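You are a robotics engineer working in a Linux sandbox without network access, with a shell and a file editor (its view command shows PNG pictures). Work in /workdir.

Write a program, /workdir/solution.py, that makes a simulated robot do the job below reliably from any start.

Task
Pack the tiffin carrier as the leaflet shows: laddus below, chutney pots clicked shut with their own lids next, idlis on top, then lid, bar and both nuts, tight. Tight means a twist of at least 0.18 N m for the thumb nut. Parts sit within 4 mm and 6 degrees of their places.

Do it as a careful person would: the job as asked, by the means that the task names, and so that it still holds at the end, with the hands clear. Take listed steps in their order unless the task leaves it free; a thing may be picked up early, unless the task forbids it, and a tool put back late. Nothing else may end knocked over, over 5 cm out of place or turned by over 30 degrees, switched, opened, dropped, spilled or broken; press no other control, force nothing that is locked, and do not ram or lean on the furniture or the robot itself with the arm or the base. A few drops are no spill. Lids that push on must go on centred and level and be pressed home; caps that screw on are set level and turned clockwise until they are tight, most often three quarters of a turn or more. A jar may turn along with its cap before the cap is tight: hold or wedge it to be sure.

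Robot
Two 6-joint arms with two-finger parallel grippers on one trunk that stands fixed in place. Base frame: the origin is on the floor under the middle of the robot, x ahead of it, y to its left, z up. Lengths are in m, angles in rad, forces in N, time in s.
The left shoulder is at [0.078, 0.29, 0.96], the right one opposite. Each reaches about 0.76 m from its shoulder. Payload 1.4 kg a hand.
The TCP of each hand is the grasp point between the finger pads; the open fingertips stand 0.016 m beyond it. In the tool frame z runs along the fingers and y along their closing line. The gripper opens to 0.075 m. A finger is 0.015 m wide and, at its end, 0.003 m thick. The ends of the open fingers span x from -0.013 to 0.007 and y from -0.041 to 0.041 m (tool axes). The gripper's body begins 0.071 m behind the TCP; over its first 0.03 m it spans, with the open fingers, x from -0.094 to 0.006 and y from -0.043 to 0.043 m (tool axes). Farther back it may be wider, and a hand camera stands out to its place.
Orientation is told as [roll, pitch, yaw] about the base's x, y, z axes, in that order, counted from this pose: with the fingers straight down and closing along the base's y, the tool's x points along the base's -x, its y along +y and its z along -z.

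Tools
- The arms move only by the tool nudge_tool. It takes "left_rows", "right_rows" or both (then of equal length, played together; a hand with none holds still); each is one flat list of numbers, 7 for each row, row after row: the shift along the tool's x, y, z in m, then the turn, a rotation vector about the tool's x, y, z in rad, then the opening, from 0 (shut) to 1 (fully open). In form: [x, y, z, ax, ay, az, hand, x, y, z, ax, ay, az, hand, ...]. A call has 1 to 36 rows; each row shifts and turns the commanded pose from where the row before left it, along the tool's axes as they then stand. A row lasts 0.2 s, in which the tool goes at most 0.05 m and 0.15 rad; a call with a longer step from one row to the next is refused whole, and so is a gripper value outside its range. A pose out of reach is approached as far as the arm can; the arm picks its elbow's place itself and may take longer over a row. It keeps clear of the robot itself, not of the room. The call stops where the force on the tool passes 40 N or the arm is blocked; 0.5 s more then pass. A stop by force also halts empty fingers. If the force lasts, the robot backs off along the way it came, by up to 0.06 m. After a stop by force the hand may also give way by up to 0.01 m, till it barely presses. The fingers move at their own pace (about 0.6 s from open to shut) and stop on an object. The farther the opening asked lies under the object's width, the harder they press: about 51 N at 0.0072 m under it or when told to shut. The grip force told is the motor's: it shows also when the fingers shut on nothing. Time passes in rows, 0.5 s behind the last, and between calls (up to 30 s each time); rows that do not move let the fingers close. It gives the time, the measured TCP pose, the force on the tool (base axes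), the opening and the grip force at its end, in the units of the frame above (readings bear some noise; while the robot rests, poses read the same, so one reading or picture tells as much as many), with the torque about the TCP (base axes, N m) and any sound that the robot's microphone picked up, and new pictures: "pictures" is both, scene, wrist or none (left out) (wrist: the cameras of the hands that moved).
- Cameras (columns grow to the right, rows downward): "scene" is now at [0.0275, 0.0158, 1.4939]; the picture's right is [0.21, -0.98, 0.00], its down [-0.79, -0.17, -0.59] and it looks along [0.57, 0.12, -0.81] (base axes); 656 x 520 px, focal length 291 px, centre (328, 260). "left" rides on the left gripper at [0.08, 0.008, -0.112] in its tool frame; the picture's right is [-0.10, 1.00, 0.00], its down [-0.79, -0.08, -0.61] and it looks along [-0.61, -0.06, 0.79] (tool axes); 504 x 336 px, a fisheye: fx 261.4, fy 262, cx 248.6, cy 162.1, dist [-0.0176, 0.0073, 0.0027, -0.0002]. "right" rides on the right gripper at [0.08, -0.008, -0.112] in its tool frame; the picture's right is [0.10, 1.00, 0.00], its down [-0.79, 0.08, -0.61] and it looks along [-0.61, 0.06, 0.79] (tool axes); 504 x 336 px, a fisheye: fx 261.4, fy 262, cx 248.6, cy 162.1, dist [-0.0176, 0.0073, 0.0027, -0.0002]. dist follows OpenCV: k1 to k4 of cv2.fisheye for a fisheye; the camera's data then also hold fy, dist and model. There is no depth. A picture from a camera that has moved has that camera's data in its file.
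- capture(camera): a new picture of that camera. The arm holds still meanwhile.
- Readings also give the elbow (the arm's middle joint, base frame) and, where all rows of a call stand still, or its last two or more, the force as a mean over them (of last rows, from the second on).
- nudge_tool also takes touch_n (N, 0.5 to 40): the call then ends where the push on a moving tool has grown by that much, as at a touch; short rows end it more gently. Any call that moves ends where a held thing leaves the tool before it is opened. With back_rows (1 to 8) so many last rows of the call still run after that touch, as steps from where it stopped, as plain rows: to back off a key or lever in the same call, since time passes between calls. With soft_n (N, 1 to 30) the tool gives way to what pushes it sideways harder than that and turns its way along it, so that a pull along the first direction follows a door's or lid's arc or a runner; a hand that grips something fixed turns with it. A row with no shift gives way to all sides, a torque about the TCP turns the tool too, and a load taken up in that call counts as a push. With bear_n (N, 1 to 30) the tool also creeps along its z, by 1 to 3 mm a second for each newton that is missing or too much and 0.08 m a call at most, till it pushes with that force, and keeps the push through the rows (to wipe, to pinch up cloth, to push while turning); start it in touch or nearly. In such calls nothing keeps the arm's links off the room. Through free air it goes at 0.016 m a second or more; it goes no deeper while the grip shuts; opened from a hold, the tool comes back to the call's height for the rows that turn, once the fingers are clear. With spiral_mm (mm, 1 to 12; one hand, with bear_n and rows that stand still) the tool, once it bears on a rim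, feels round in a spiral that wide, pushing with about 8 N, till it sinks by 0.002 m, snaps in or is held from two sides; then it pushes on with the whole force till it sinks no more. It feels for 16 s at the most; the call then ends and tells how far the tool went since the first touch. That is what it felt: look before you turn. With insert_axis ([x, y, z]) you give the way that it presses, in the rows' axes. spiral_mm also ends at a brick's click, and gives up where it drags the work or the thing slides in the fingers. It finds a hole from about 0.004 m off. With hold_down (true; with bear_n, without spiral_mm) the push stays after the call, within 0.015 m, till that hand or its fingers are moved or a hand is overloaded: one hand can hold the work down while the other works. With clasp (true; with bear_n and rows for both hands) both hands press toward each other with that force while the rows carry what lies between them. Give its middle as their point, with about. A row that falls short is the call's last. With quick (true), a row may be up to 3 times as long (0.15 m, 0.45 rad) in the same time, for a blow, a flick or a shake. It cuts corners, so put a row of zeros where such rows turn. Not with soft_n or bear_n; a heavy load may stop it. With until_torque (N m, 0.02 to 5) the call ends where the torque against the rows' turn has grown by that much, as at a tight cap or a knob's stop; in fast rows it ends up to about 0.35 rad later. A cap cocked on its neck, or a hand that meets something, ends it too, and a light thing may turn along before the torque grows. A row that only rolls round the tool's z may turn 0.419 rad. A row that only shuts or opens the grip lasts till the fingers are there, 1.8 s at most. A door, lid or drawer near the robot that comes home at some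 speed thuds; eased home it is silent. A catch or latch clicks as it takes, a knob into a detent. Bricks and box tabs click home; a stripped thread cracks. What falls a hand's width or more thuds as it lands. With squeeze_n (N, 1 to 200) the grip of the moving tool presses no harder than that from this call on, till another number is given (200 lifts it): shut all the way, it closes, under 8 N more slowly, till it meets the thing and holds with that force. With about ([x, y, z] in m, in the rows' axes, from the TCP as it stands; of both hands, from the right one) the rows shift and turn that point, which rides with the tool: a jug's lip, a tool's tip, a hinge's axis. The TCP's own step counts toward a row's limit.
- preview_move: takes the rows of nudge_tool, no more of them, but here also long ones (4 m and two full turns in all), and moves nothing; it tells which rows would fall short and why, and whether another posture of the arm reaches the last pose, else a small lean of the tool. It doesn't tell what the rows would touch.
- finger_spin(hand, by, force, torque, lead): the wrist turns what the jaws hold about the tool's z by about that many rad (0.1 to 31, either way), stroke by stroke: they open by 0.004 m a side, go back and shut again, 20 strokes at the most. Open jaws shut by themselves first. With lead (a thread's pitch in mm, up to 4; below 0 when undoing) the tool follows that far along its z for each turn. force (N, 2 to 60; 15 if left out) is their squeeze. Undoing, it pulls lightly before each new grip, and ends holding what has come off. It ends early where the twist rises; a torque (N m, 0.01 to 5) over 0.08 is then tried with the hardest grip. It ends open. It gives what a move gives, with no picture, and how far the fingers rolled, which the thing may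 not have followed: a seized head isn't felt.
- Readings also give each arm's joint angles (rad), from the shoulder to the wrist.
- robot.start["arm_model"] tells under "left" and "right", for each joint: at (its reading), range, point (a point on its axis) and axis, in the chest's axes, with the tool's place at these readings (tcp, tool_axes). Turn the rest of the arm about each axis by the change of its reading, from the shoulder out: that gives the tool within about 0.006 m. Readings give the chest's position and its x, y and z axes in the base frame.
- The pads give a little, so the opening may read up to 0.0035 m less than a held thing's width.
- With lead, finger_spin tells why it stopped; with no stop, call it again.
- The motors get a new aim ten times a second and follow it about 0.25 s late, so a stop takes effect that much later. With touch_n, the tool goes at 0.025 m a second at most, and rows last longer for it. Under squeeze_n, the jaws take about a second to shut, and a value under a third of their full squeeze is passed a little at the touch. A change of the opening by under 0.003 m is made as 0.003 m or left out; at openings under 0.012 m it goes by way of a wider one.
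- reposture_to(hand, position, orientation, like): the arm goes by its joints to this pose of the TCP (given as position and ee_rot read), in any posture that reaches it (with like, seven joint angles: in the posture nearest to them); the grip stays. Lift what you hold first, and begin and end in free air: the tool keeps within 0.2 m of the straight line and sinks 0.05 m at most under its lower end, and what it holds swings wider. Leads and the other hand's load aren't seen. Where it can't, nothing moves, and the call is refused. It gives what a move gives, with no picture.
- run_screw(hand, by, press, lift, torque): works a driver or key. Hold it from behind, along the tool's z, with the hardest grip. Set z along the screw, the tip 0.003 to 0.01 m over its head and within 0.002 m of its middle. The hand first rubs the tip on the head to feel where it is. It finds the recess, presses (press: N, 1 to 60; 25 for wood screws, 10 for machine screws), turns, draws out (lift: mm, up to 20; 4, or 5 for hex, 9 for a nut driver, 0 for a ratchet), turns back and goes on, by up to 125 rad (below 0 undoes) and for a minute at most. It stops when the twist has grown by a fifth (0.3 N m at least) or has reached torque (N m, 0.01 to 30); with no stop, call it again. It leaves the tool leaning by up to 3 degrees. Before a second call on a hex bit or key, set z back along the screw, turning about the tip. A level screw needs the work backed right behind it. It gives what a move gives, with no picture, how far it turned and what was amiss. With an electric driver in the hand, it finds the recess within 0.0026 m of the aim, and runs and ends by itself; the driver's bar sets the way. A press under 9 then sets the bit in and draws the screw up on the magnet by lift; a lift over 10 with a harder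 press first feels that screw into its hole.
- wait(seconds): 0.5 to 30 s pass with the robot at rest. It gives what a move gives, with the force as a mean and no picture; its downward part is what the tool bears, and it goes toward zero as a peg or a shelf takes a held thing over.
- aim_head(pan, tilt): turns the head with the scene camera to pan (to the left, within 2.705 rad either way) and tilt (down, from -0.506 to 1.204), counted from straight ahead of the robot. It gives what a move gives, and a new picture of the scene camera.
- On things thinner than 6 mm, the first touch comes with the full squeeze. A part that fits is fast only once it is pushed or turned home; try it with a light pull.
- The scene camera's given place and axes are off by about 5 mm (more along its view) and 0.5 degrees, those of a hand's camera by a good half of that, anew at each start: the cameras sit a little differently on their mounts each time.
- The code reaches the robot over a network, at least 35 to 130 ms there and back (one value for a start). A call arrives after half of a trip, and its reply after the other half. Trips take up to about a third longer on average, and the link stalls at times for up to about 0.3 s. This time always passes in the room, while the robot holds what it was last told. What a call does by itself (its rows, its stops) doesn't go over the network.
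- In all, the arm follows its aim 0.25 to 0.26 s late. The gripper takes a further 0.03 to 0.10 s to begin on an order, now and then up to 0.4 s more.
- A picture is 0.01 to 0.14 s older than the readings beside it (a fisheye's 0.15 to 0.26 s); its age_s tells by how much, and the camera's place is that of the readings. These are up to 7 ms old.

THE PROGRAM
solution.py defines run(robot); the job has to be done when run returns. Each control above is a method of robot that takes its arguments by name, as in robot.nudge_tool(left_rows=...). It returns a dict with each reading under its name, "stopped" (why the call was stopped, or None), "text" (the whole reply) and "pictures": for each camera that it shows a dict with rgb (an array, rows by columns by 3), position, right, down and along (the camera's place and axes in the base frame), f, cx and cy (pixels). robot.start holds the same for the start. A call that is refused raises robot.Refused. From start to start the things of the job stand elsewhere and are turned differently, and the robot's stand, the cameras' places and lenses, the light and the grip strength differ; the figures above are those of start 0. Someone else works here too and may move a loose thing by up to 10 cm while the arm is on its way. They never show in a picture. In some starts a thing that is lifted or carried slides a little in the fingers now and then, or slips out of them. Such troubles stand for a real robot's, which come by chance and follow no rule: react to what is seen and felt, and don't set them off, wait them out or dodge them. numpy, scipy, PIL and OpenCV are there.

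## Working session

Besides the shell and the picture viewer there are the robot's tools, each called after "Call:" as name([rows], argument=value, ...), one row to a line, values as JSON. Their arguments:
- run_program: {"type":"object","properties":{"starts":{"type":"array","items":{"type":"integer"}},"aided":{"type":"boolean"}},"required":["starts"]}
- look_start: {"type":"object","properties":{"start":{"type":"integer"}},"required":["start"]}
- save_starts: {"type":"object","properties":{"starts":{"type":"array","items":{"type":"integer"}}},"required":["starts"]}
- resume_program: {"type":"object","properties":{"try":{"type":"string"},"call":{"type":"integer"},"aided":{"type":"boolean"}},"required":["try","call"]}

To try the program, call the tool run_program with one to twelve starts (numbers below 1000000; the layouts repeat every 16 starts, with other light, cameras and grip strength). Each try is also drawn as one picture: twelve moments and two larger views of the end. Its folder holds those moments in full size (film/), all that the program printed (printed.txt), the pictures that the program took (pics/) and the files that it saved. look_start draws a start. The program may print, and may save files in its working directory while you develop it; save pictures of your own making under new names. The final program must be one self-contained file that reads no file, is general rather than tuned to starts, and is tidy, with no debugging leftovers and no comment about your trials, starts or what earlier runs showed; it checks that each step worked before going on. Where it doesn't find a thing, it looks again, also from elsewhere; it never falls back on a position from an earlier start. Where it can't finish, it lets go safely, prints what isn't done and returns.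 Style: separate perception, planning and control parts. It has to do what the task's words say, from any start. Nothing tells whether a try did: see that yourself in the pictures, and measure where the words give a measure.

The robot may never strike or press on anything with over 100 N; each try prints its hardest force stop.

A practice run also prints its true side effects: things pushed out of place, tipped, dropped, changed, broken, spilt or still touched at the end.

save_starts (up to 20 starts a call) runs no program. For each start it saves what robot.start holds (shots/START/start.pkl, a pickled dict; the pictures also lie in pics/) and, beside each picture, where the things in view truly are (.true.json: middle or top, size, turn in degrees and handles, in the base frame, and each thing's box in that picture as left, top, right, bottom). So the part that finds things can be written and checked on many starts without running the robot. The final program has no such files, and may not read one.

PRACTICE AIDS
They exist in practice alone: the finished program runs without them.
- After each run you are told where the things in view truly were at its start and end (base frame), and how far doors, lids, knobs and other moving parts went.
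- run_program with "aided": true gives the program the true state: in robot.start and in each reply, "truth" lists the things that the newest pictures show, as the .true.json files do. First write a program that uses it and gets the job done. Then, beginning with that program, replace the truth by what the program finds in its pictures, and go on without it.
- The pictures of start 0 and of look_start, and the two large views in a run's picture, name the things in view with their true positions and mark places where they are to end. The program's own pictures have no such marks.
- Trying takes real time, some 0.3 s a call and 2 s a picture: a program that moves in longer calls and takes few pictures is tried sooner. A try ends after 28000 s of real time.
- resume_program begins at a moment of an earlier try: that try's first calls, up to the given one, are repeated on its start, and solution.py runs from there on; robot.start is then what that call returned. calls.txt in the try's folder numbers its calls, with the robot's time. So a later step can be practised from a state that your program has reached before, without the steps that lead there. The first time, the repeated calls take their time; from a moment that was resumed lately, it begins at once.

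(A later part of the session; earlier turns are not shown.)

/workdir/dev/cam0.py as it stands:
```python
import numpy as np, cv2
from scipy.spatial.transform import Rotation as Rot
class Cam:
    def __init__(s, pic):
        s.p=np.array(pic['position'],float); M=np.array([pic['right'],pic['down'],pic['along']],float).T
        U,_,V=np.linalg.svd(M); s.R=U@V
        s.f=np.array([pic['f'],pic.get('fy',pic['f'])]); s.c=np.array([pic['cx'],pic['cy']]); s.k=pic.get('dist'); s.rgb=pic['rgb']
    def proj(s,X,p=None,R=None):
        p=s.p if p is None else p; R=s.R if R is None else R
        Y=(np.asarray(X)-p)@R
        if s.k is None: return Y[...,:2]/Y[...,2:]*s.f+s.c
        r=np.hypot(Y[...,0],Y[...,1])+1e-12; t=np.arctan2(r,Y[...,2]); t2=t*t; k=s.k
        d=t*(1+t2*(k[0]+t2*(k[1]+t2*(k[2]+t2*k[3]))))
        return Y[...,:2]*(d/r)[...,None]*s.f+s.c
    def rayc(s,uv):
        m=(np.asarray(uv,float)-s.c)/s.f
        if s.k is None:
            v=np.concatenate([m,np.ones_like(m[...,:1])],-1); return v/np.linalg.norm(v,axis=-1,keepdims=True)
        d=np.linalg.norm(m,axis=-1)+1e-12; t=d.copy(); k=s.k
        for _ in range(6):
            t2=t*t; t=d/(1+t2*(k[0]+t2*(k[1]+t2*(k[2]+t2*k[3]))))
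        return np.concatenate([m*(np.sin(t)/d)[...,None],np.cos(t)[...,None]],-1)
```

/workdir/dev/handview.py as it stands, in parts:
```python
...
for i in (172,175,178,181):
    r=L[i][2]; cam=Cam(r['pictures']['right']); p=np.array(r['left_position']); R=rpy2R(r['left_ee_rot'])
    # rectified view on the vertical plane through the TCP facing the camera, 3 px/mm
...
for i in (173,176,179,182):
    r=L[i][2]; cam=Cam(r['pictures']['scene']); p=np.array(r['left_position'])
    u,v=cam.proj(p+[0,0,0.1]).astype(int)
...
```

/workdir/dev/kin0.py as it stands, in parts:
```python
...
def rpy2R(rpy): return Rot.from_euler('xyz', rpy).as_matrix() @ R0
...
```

View /workdir/dev/v.png

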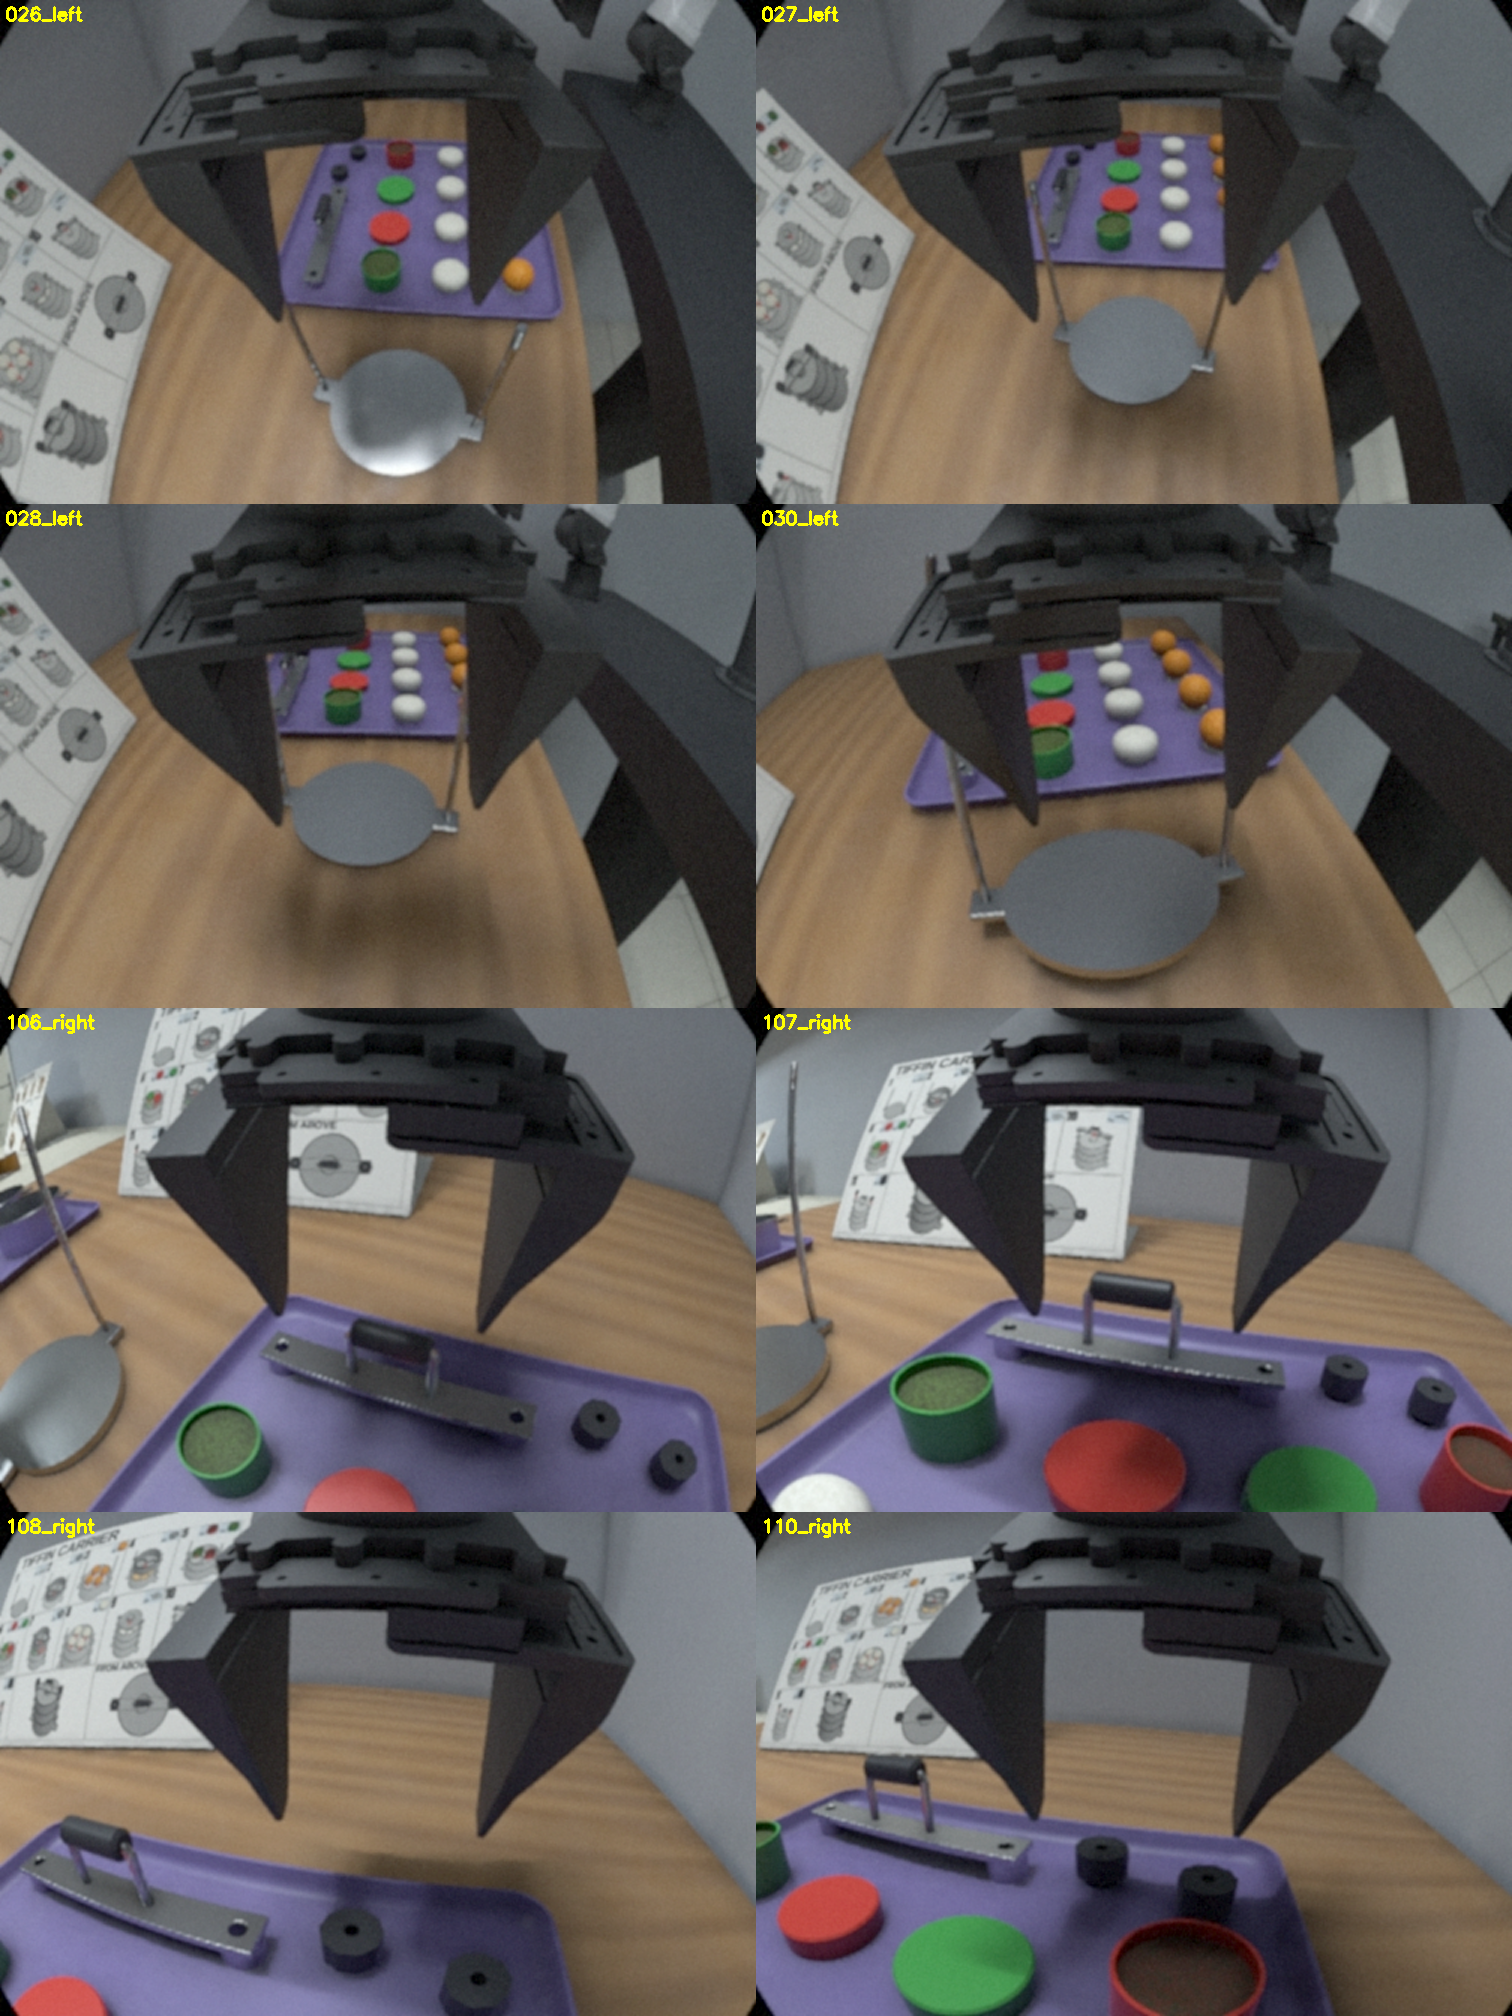

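View /workdir/dev/v1.png

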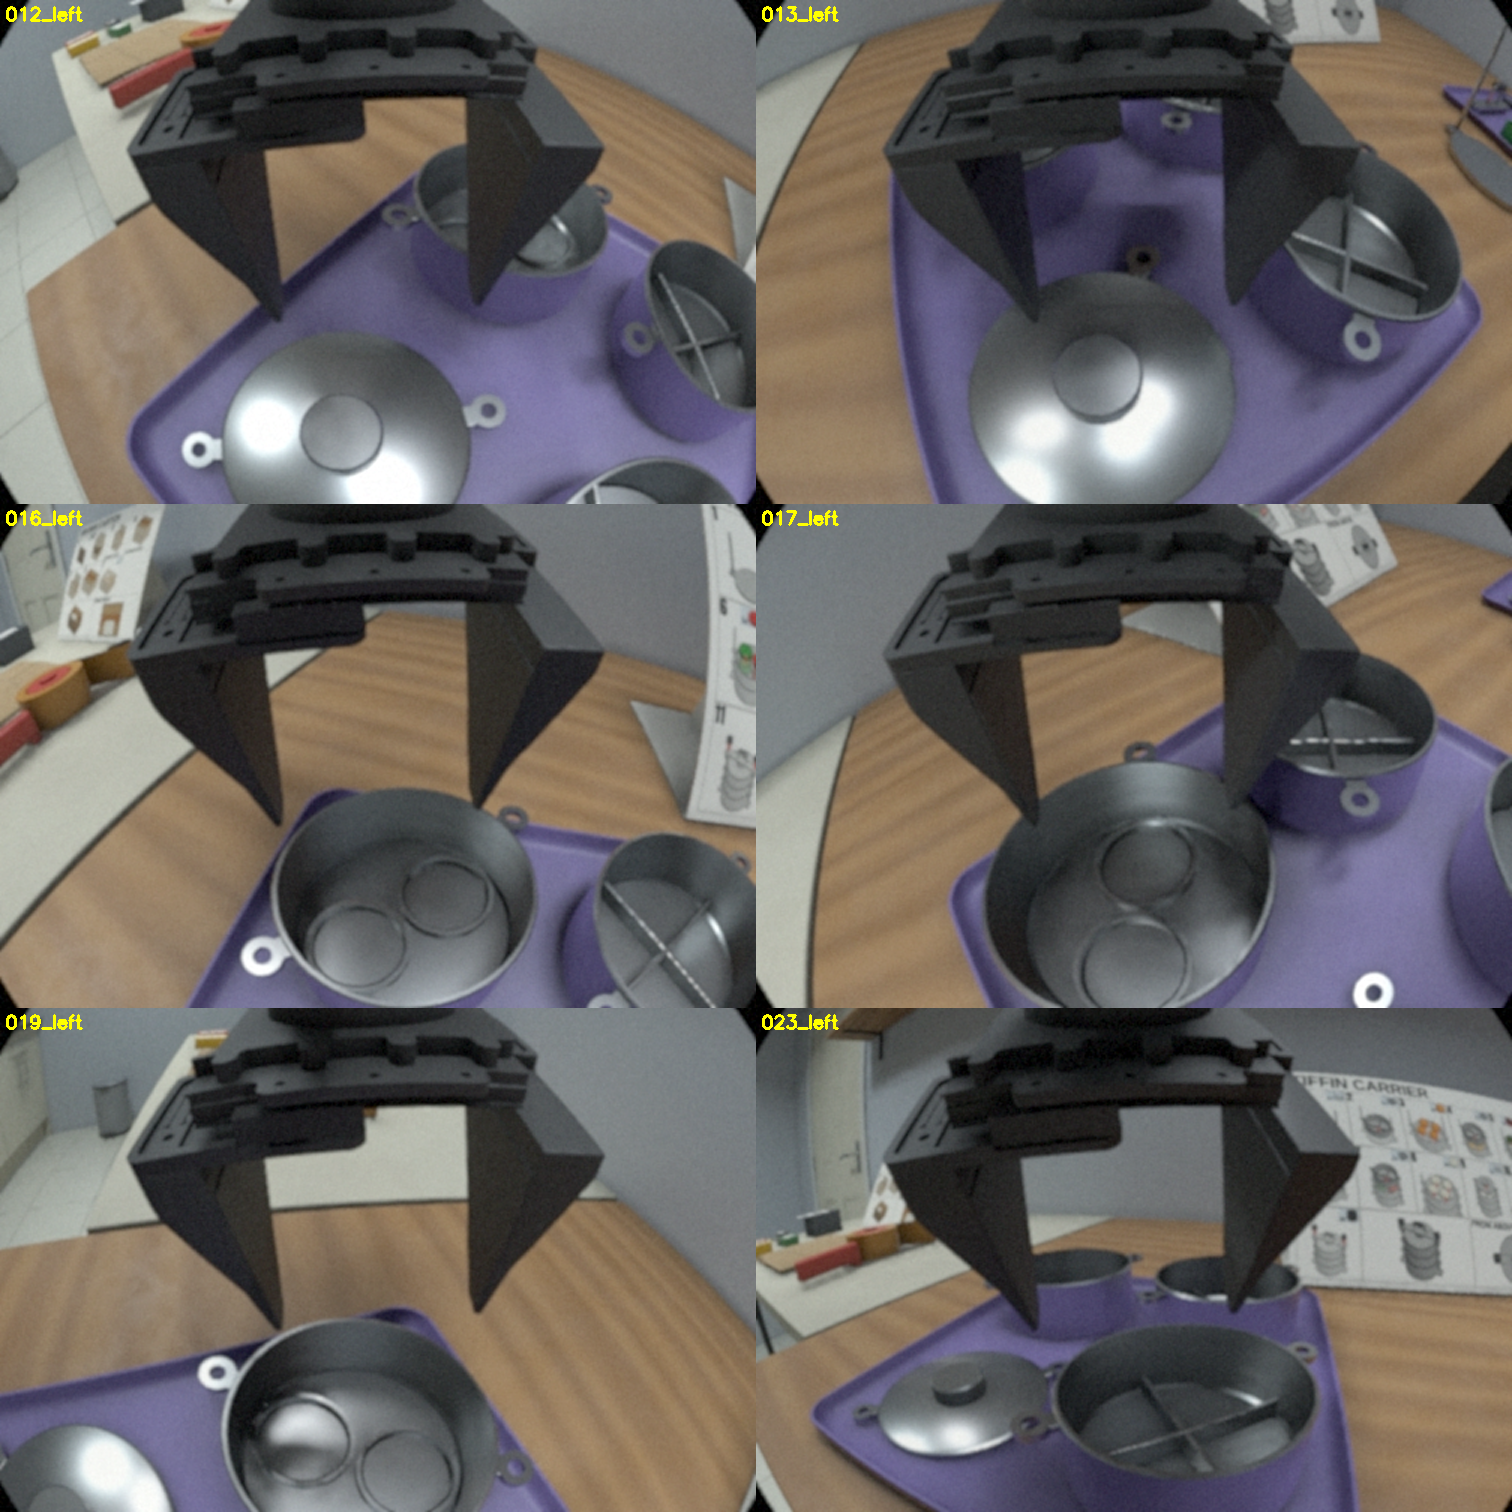

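```bash
cd /workdir; sed -i "s/p=np.array(r\['left_position'\]); R=rpy2R(r\['left_ee_rot'\])/r=L[i-1][2]; p=np.array(r['left_position']); R=rpy2R(r['left_ee_rot'])/; s/cam=Cam(r\['pictures'\]\['scene'\]); p=np.array(r\['left_position'\])/cam=Cam(r['pictures']['scene']); p=np.array(L[i-2][2]['left_position'])/" dev/handview.py && rm dev/v.png dev/v1.png && python3 dev/handview.py
```

```text
172 [-0.334 -0.025  0.006]
175 [-0.226 -0.248  0.004]
178 [ 0.004 -0.334  0.002]
181 [ 0.312 -0.119  0.005]
```

View /workdir/dev/v.png

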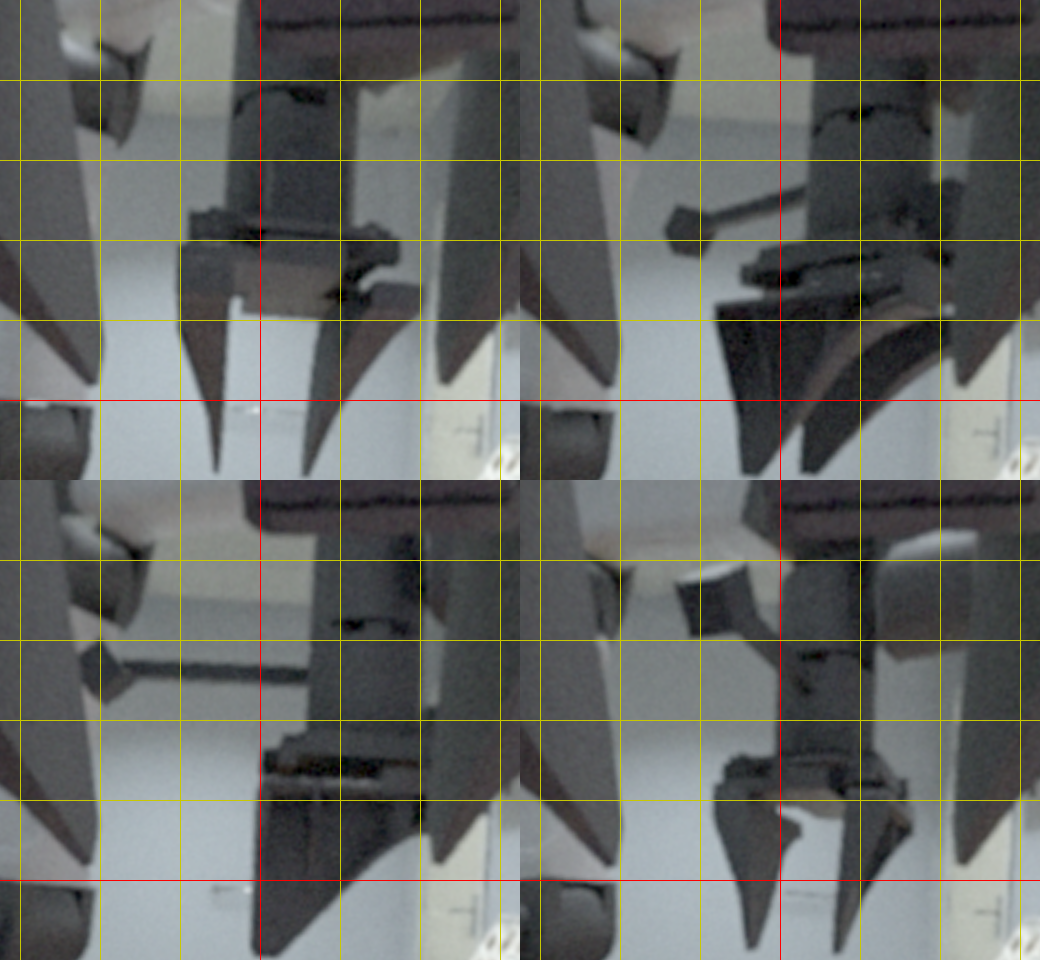

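View /workdir/dev/v1.png

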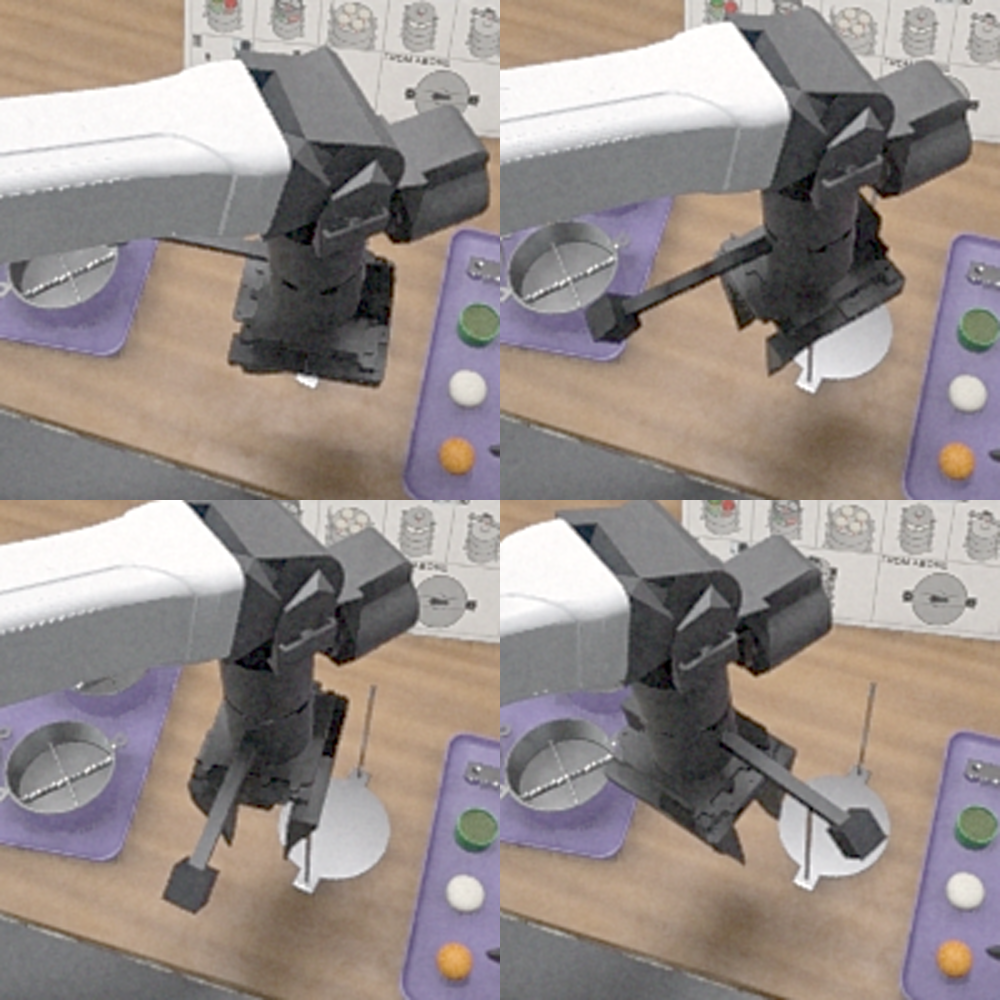

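```bash
cd /workdir
python3 -c "
import cv2,numpy as np,glob
fs=['runs/004_start1/pics/019_left.png','runs/005_start1/pics/216_left.png','runs/005_start1/pics/218_left.png']
o=[]
for f in fs:
    im=cv2.imread(f); im=(255*(im/255.)**0.45).astype(np.uint8)[110:300,80:440]
    im=cv2.resize(im,None,fx=3,fy=3,interpolation=cv2.INTER_CUBIC)
    for u in range(100,440,20):
        cv2.line(im,(int((u-80+.5)*3),0),(int((u-80+.5)*3),8),(0,0,255),1); cv2.putText(im,str(u),((u-80)*3-12,20),0,0.4,(0,0,255),1)
    for v in range(120,300,20):
        cv2.line(im,(0,int((v-110+.5)*3)),(8,int((v-110+.5)*3)),(0,0,255),1); cv2.putText(im,str(v),(10,(v-110)*3+5),0,0.4,(0,0,255),1)
    o.append(im)
cv2.imwrite('dev/v.png',np.vstack(o))
import pickle
L=pickle.load(open('runs/005_start1/log.pkl','rb')); print(L[180][2]['left_grip_width'],L[184][2]['left_grip_width'])
import sys; sys.path.insert(0,'dev')
from kin0 import *; from cam0 import *
for s in range(6):
  st=pickle.load(open(f'shots/{s}/start.pkl','rb'))
  for h in ('left','right'):
    c=Cam(st['pictures'][h]); R=rpy2R(st[h+'_ee_rot']); print(s,h,(R.T@(c.p-st[h+'_position'])).round(4),(R.T@c.R).T.ravel().round(3),c.f,c.c,c.k)
"
```

```text
0.0409 0.0
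0 left [ 0.0802  0.0084 -0.112 ] [-0.097  0.995 -0.002 -0.787 -0.078 -0.612 -0.61  -0.058  0.791] [261.4 262. ] [248.6 162.1] [-0.0176  0.0073  0.0027 -0.0002]
0 right [ 0.0816 -0.0074 -0.1122] [ 0.097  0.995 -0.001 -0.786  0.076 -0.613 -0.61   0.061  0.79 ] [261.4 262. ] [248.6 162.1] [-0.0176  0.0073  0.0027 -0.0002]
1 left [ 0.0804  0.0076 -0.1123] [-0.098  0.995  0.001 -0.786 -0.076 -0.613 -0.61  -0.061  0.79 ] [261.4 262. ] [248.6 162.1] [-0.0176  0.0073  0.0027 -0.0002]
1 right [ 0.0824 -0.0094 -0.111 ] [ 0.097  0.995  0.002 -0.786  0.078 -0.613 -0.61   0.058  0.79 ] [261.4 262. ] [248.6 162.1] [-0.0176  0.0073  0.0027 -0.0002]
2 left [ 0.0796  0.0078 -0.1121] [-0.097  0.995  0.001 -0.787 -0.076 -0.612 -0.609 -0.06   0.791] [261.4 262. ] [248.6 162.1] [-0.0176  0.0073  0.0027 -0.0002]
2 right [ 0.0788 -0.0075 -0.1119] [ 0.096  0.995  0.001 -0.787  0.077 -0.613 -0.61   0.059  0.79 ] [261.4 262. ] [248.6 162.1] [-0.0176  0.0073  0.0027 -0.0002]
3 left [ 0.0803  0.0071 -0.1122] [-0.096  0.995 -0.001 -0.787 -0.077 -0.612 -0.609 -0.058  0.791] [261.4 262. ] [248.6 162.1] [-0.0176  0.0073  0.0027 -0.0002]
3 right [ 0.08   -0.0092 -0.1124] [ 0.097  0.995 -0.    -0.787  0.077 -0.612 -0.609  0.06   0.791] [261.4 262. ] [248.6 162.1] [-0.0176  0.0073  0.0027 -0.0002]
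4 left [ 0.0805  0.0078 -0.1121] [-0.099  0.995  0.    -0.787 -0.078 -0.612 -0.609 -0.061  0.791] [261.4 262. ] [248.6 162.1] [-0.0176  0.0073  0.0027 -0.0002]
4 right [ 0.0805 -0.0089 -0.1122] [ 0.096  0.995 -0.001 -0.787  0.076 -0.612 -0.609  0.06   0.791] [261.4 262. ] [248.6 162.1] [-0.0176  0.0073  0.0027 -0.0002]
5 left [ 0.0802  0.0079 -0.1123] [-0.098  0.995  0.    -0.788 -0.077 -0.611 -0.608 -0.06   0.792] [261.4 262. ] [248.6 162.1] [-0.0176  0.0073  0.0027 -0.0002]
5 right [ 0.0807 -0.0089 -0.1121] [ 0.098  0.995 -0.001 -0.787  0.077 -0.613 -0.61   0.061  0.79 ] [261.4 262. ] [248.6 162.1] [-0.0176  0.0073  0.0027 -0.0002]
```

View /workdir/dev/v.png

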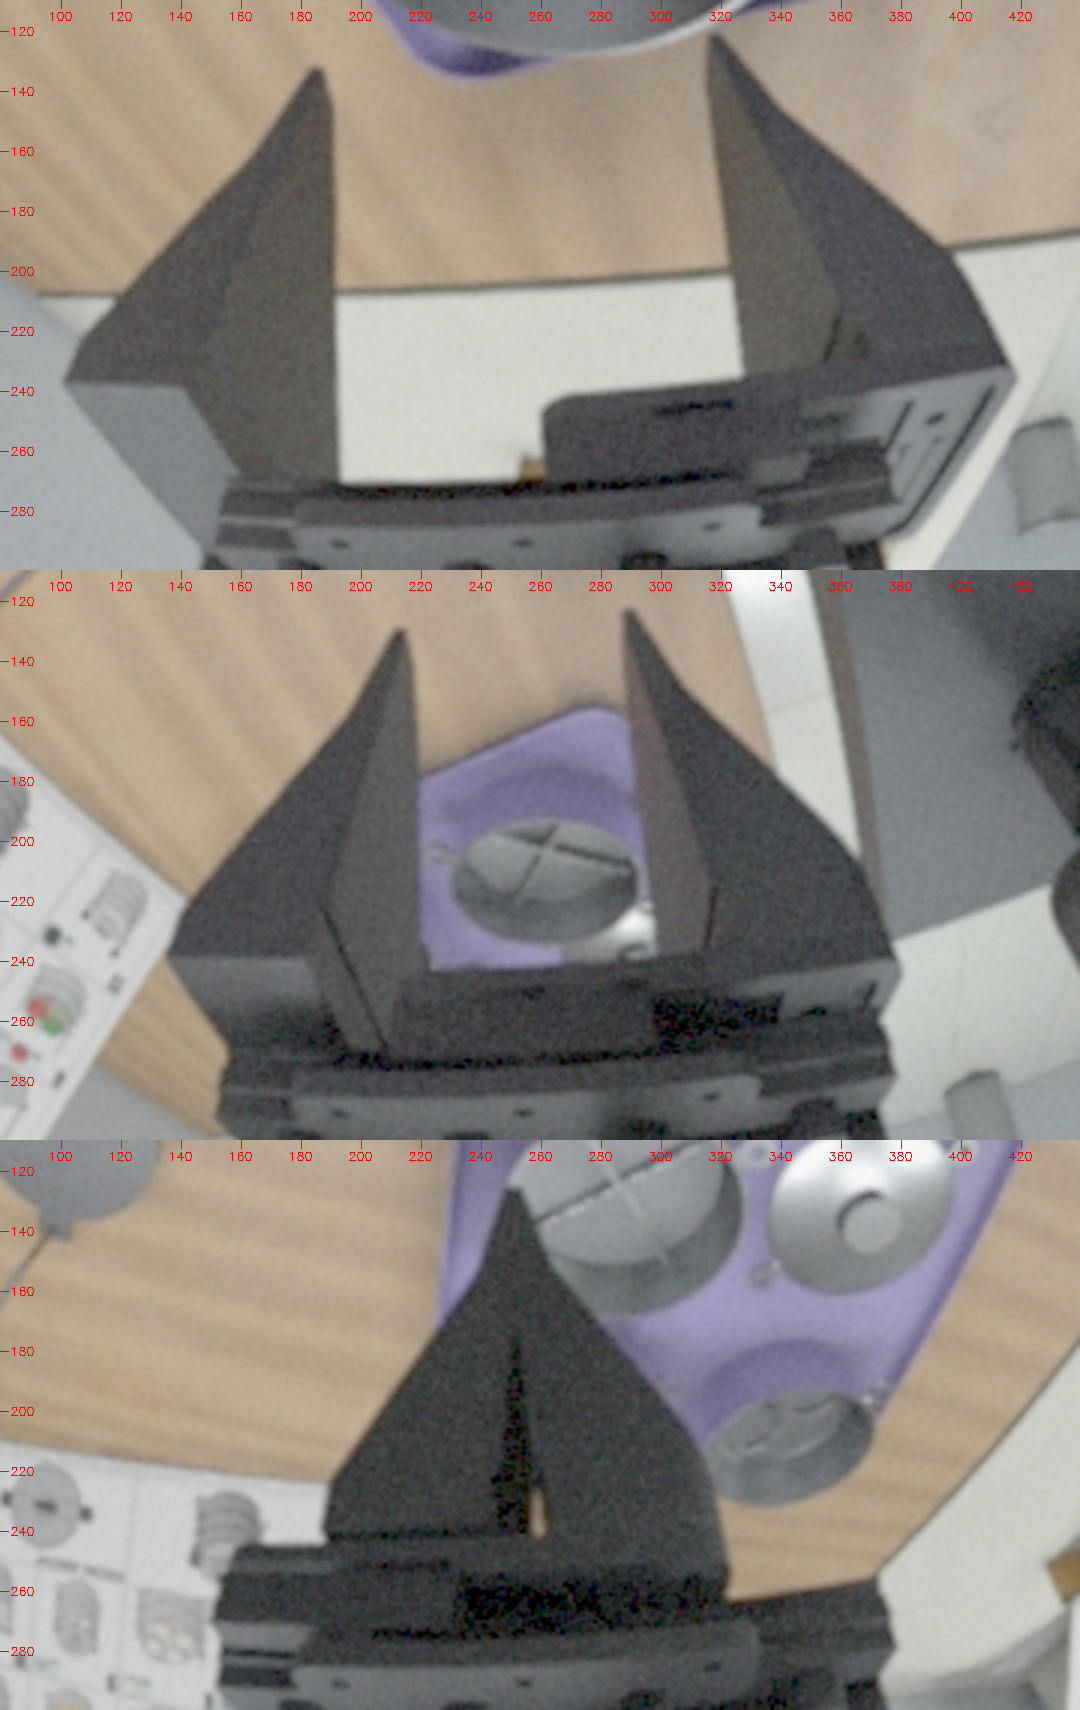

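```bash
cd /workdir; cat > dev/fing.py <<'EOF'
import sys; sys.path.insert(0,'/workdir/dev')
from kin0 import *; from cam0 import *
from scipy.optimize import least_squares
np.set_printoptions(precision=1,suppress=True,linewidth=200)
st=pickle.load(open('shots/1/start.pkl','rb')); c=Cam(st['pictures']['left']); R=rpy2R(st['left_ee_rot'])
cp=R.T@(c.p-st['left_position']); cR=R.T@c.R
W=[0.075,0.0409,0.0]
for name,sg,uv in [('tipA',-1,[(185,132),(213,129),(249,126)]),('baseA',-1,[(101,237),(136,238.5),(188,241)]),('kinkA',-1,[(163,162),(196,157),(238,152)]),('kneeA',-1,[(106,225),(141,223),(191,222)]),('innerA',-1,[(141,238),(183,239)]),('innerA2',-1,[(150,223),(189,222)]),
   ('tipB',1,[(318,120.5),(289.5,122),(252,126)]),('baseB',1,[(418,234),(380,243),(322,255)]),('kinkB',1,[(339,145),(307,148),(264,151)]),('kneeB',1,[(397,195),(360,200),(307,204)]),('innerB',1,[(359,211),(317,215)]),('tipbackA',-1,[(190,144),(217,142)]),('tipbackB',1,[(315,135),(288,136)])]:
    f=lambda x:np.concatenate([c.proj(x+[0,sg*w/2,0],cp,cR)-u for w,u in zip(W,uv)])
    s=least_squares(f,[0,0,-0.02]); print(name,s.x*1000,np.abs(s.fun).max().round(1))
# edge positions across starts
for h in ('left','right'):
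  for s in range(10):
    st=pickle.load(open(f'shots/{s}/start.pkl','rb')); c=Cam(st['pictures'][h]); R=rpy2R(st[h+'_ee_rot'])
    cp=R.T@(c.p-st[h+'_position']); cR=R.T@c.R
    g=cv2.GaussianBlur(c.rgb.astype(np.float32).mean(2),(0,0),0.8)
    o=[]
    for (r0,r1,c0,c1,sg) in ((160,200,178,205,1),(150,190,300,330,-1)):
        pr=np.log(g[r0:r1,c0:c1]+5); d=np.median(sg*np.diff(pr,axis=1),0); i=d.argmax(); i=min(max(i,1),len(d)-2)
        o.append(c0+i+.5+0.5*(d[i-1]-d[i+1])/(d[i-1]-2*d[i]+d[i+1]))
    print(h[0],s,np.array(o),c.proj(np.array([[-0.03,-.0375,-0.007],[-0.03,.0375,-0.007]]),cp,cR).ravel(),end=' | ' if s%2==0 else '\n')
EOF
python3 dev/fing.py
```

```text
tipA [ 7.1  0.5 15.7] 0.2
baseA [  8.9 -20.6 -61. ] 1.2
kinkA [  9.7  -4.2 -14. ] 2.0
kneeA [  9.8 -20.2 -54.1] 1.9
innerA [  7.7  -2.5 -59.6] 0.3
innerA2 [  4.4  -2.8 -49.2] 0.2
tipB [ 7.9  2.5 14.5] 0.7
baseB [  6.8  24.4 -67.9] 2.6
kinkB [ 7.1  8.  -9.7] 0.8
kneeB [  9.1  22.2 -48.3] 1.0
innerB [  4.3   5.6 -49.8] 0.4
tipbackA [-3.9  0.5 19.1] 0.3
tipbackB [-6.8  2.9 23.1] 0.4
l 0 [181.1 314.1] [190.1 205.4 316.  196.5] | l 1 [191.1 318.7] [192.1 204.7 317.8 196. ]
l 2 [188.6 318. ] [191.3 204.7 317.6 195.9] | l 3 [182.3 314.3] [192.3 205.3 318.1 196.5]
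l 4 [192.5 323.1] [192.  205.7 317.7 196.8] | l 5 [188.4 312.9] [191.4 205.4 317.2 196.6]
l 6 [187.4 314.9] [191.6 204.7 317.8 195.8] | l 7 [187.4 314.8] [191.5 205.3 317.2 196.7]
l 8 [183.7 313.3] [191.7 205.  318.1 196.4] | l 9 [187.3 315.7] [191.3 204.6 317.6 195.9]
r 0 [181.5 310.6] [179.2 197.7 304.3 206.3] | r 1 [179.1 311.8] [182.9 200.4 308.1 209. ]
r 2 [178.4 306.5] [179.3 194.9 306.2 203.8] | r 3 [181.5 314.8] [182.1 196.2 307.9 204.9]
r 4 [214.2 307.8] [181.7 197.1 307.4 205.5] | r 5 [182.4 308.2] [181.4 197.  307.  205.6]
r 6 [182.2 312.4] [178.5 195.  305.2 203.7] | r 7 [180.8 309.4] [181.9 196.3 307.7 205.1]
r 8 [180.5 308.6] [181.5 195.9 307.7 204.7] | r 9 [182.1 316.6] [179.1 194.7 305.9 203.6]
```

```bash
cd /workdir
cat > dev/rect.py <<'EOF'
import sys; sys.path.insert(0,'/workdir/dev')
from kin0 import *; from cam0 import *
def rect(cam,z,x0=0.15,x1=0.85,y0=-0.65,y1=0.75,res=0.001):
    xs=np.arange(x1,x0,-res); ys=np.arange(y1,y0,-res)
    X=np.stack([*np.meshgrid(xs,ys,indexing='ij'),np.full((len(xs),len(ys)),z)],-1); uv=cam.proj(X).astype(np.float32)
    return cv2.remap(cam.rgb[...,::-1].copy(),uv[...,0],uv[...,1],cv2.INTER_CUBIC)
if __name__=='__main__':
    L=pickle.load(open('runs/005_start1/log.pkl','rb'))
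    cam=Cam(L[5][2]['pictures']['scene']); im=rect(cam,0.752)
    b,g,r=[im[...,i].astype(float) for i in range(3)]
    m=((b-g)>0.18*b).astype(np.uint8)
    for c in cv2.findContours(cv2.morphologyEx(m,cv2.MORPH_CLOSE,np.ones((9,9))),0,1)[0]:
        if cv2.contourArea(c)>20000:
            (u,v),wh,a=cv2.minAreaRect(c); print(0.85-v/1000,0.75-u/1000,wh,a)
    cv2.imwrite('dev/v.png',im)
EOF
python3 dev/rect.py
```

```text
0.3743670349121094 -0.17115081787109376 (321.2806701660156, 309.8290710449219) 88.69805145263672
0.401679931640625 0.4654244384765625 (320.1162414550781, 317.5014343261719) 83.04703521728516
```

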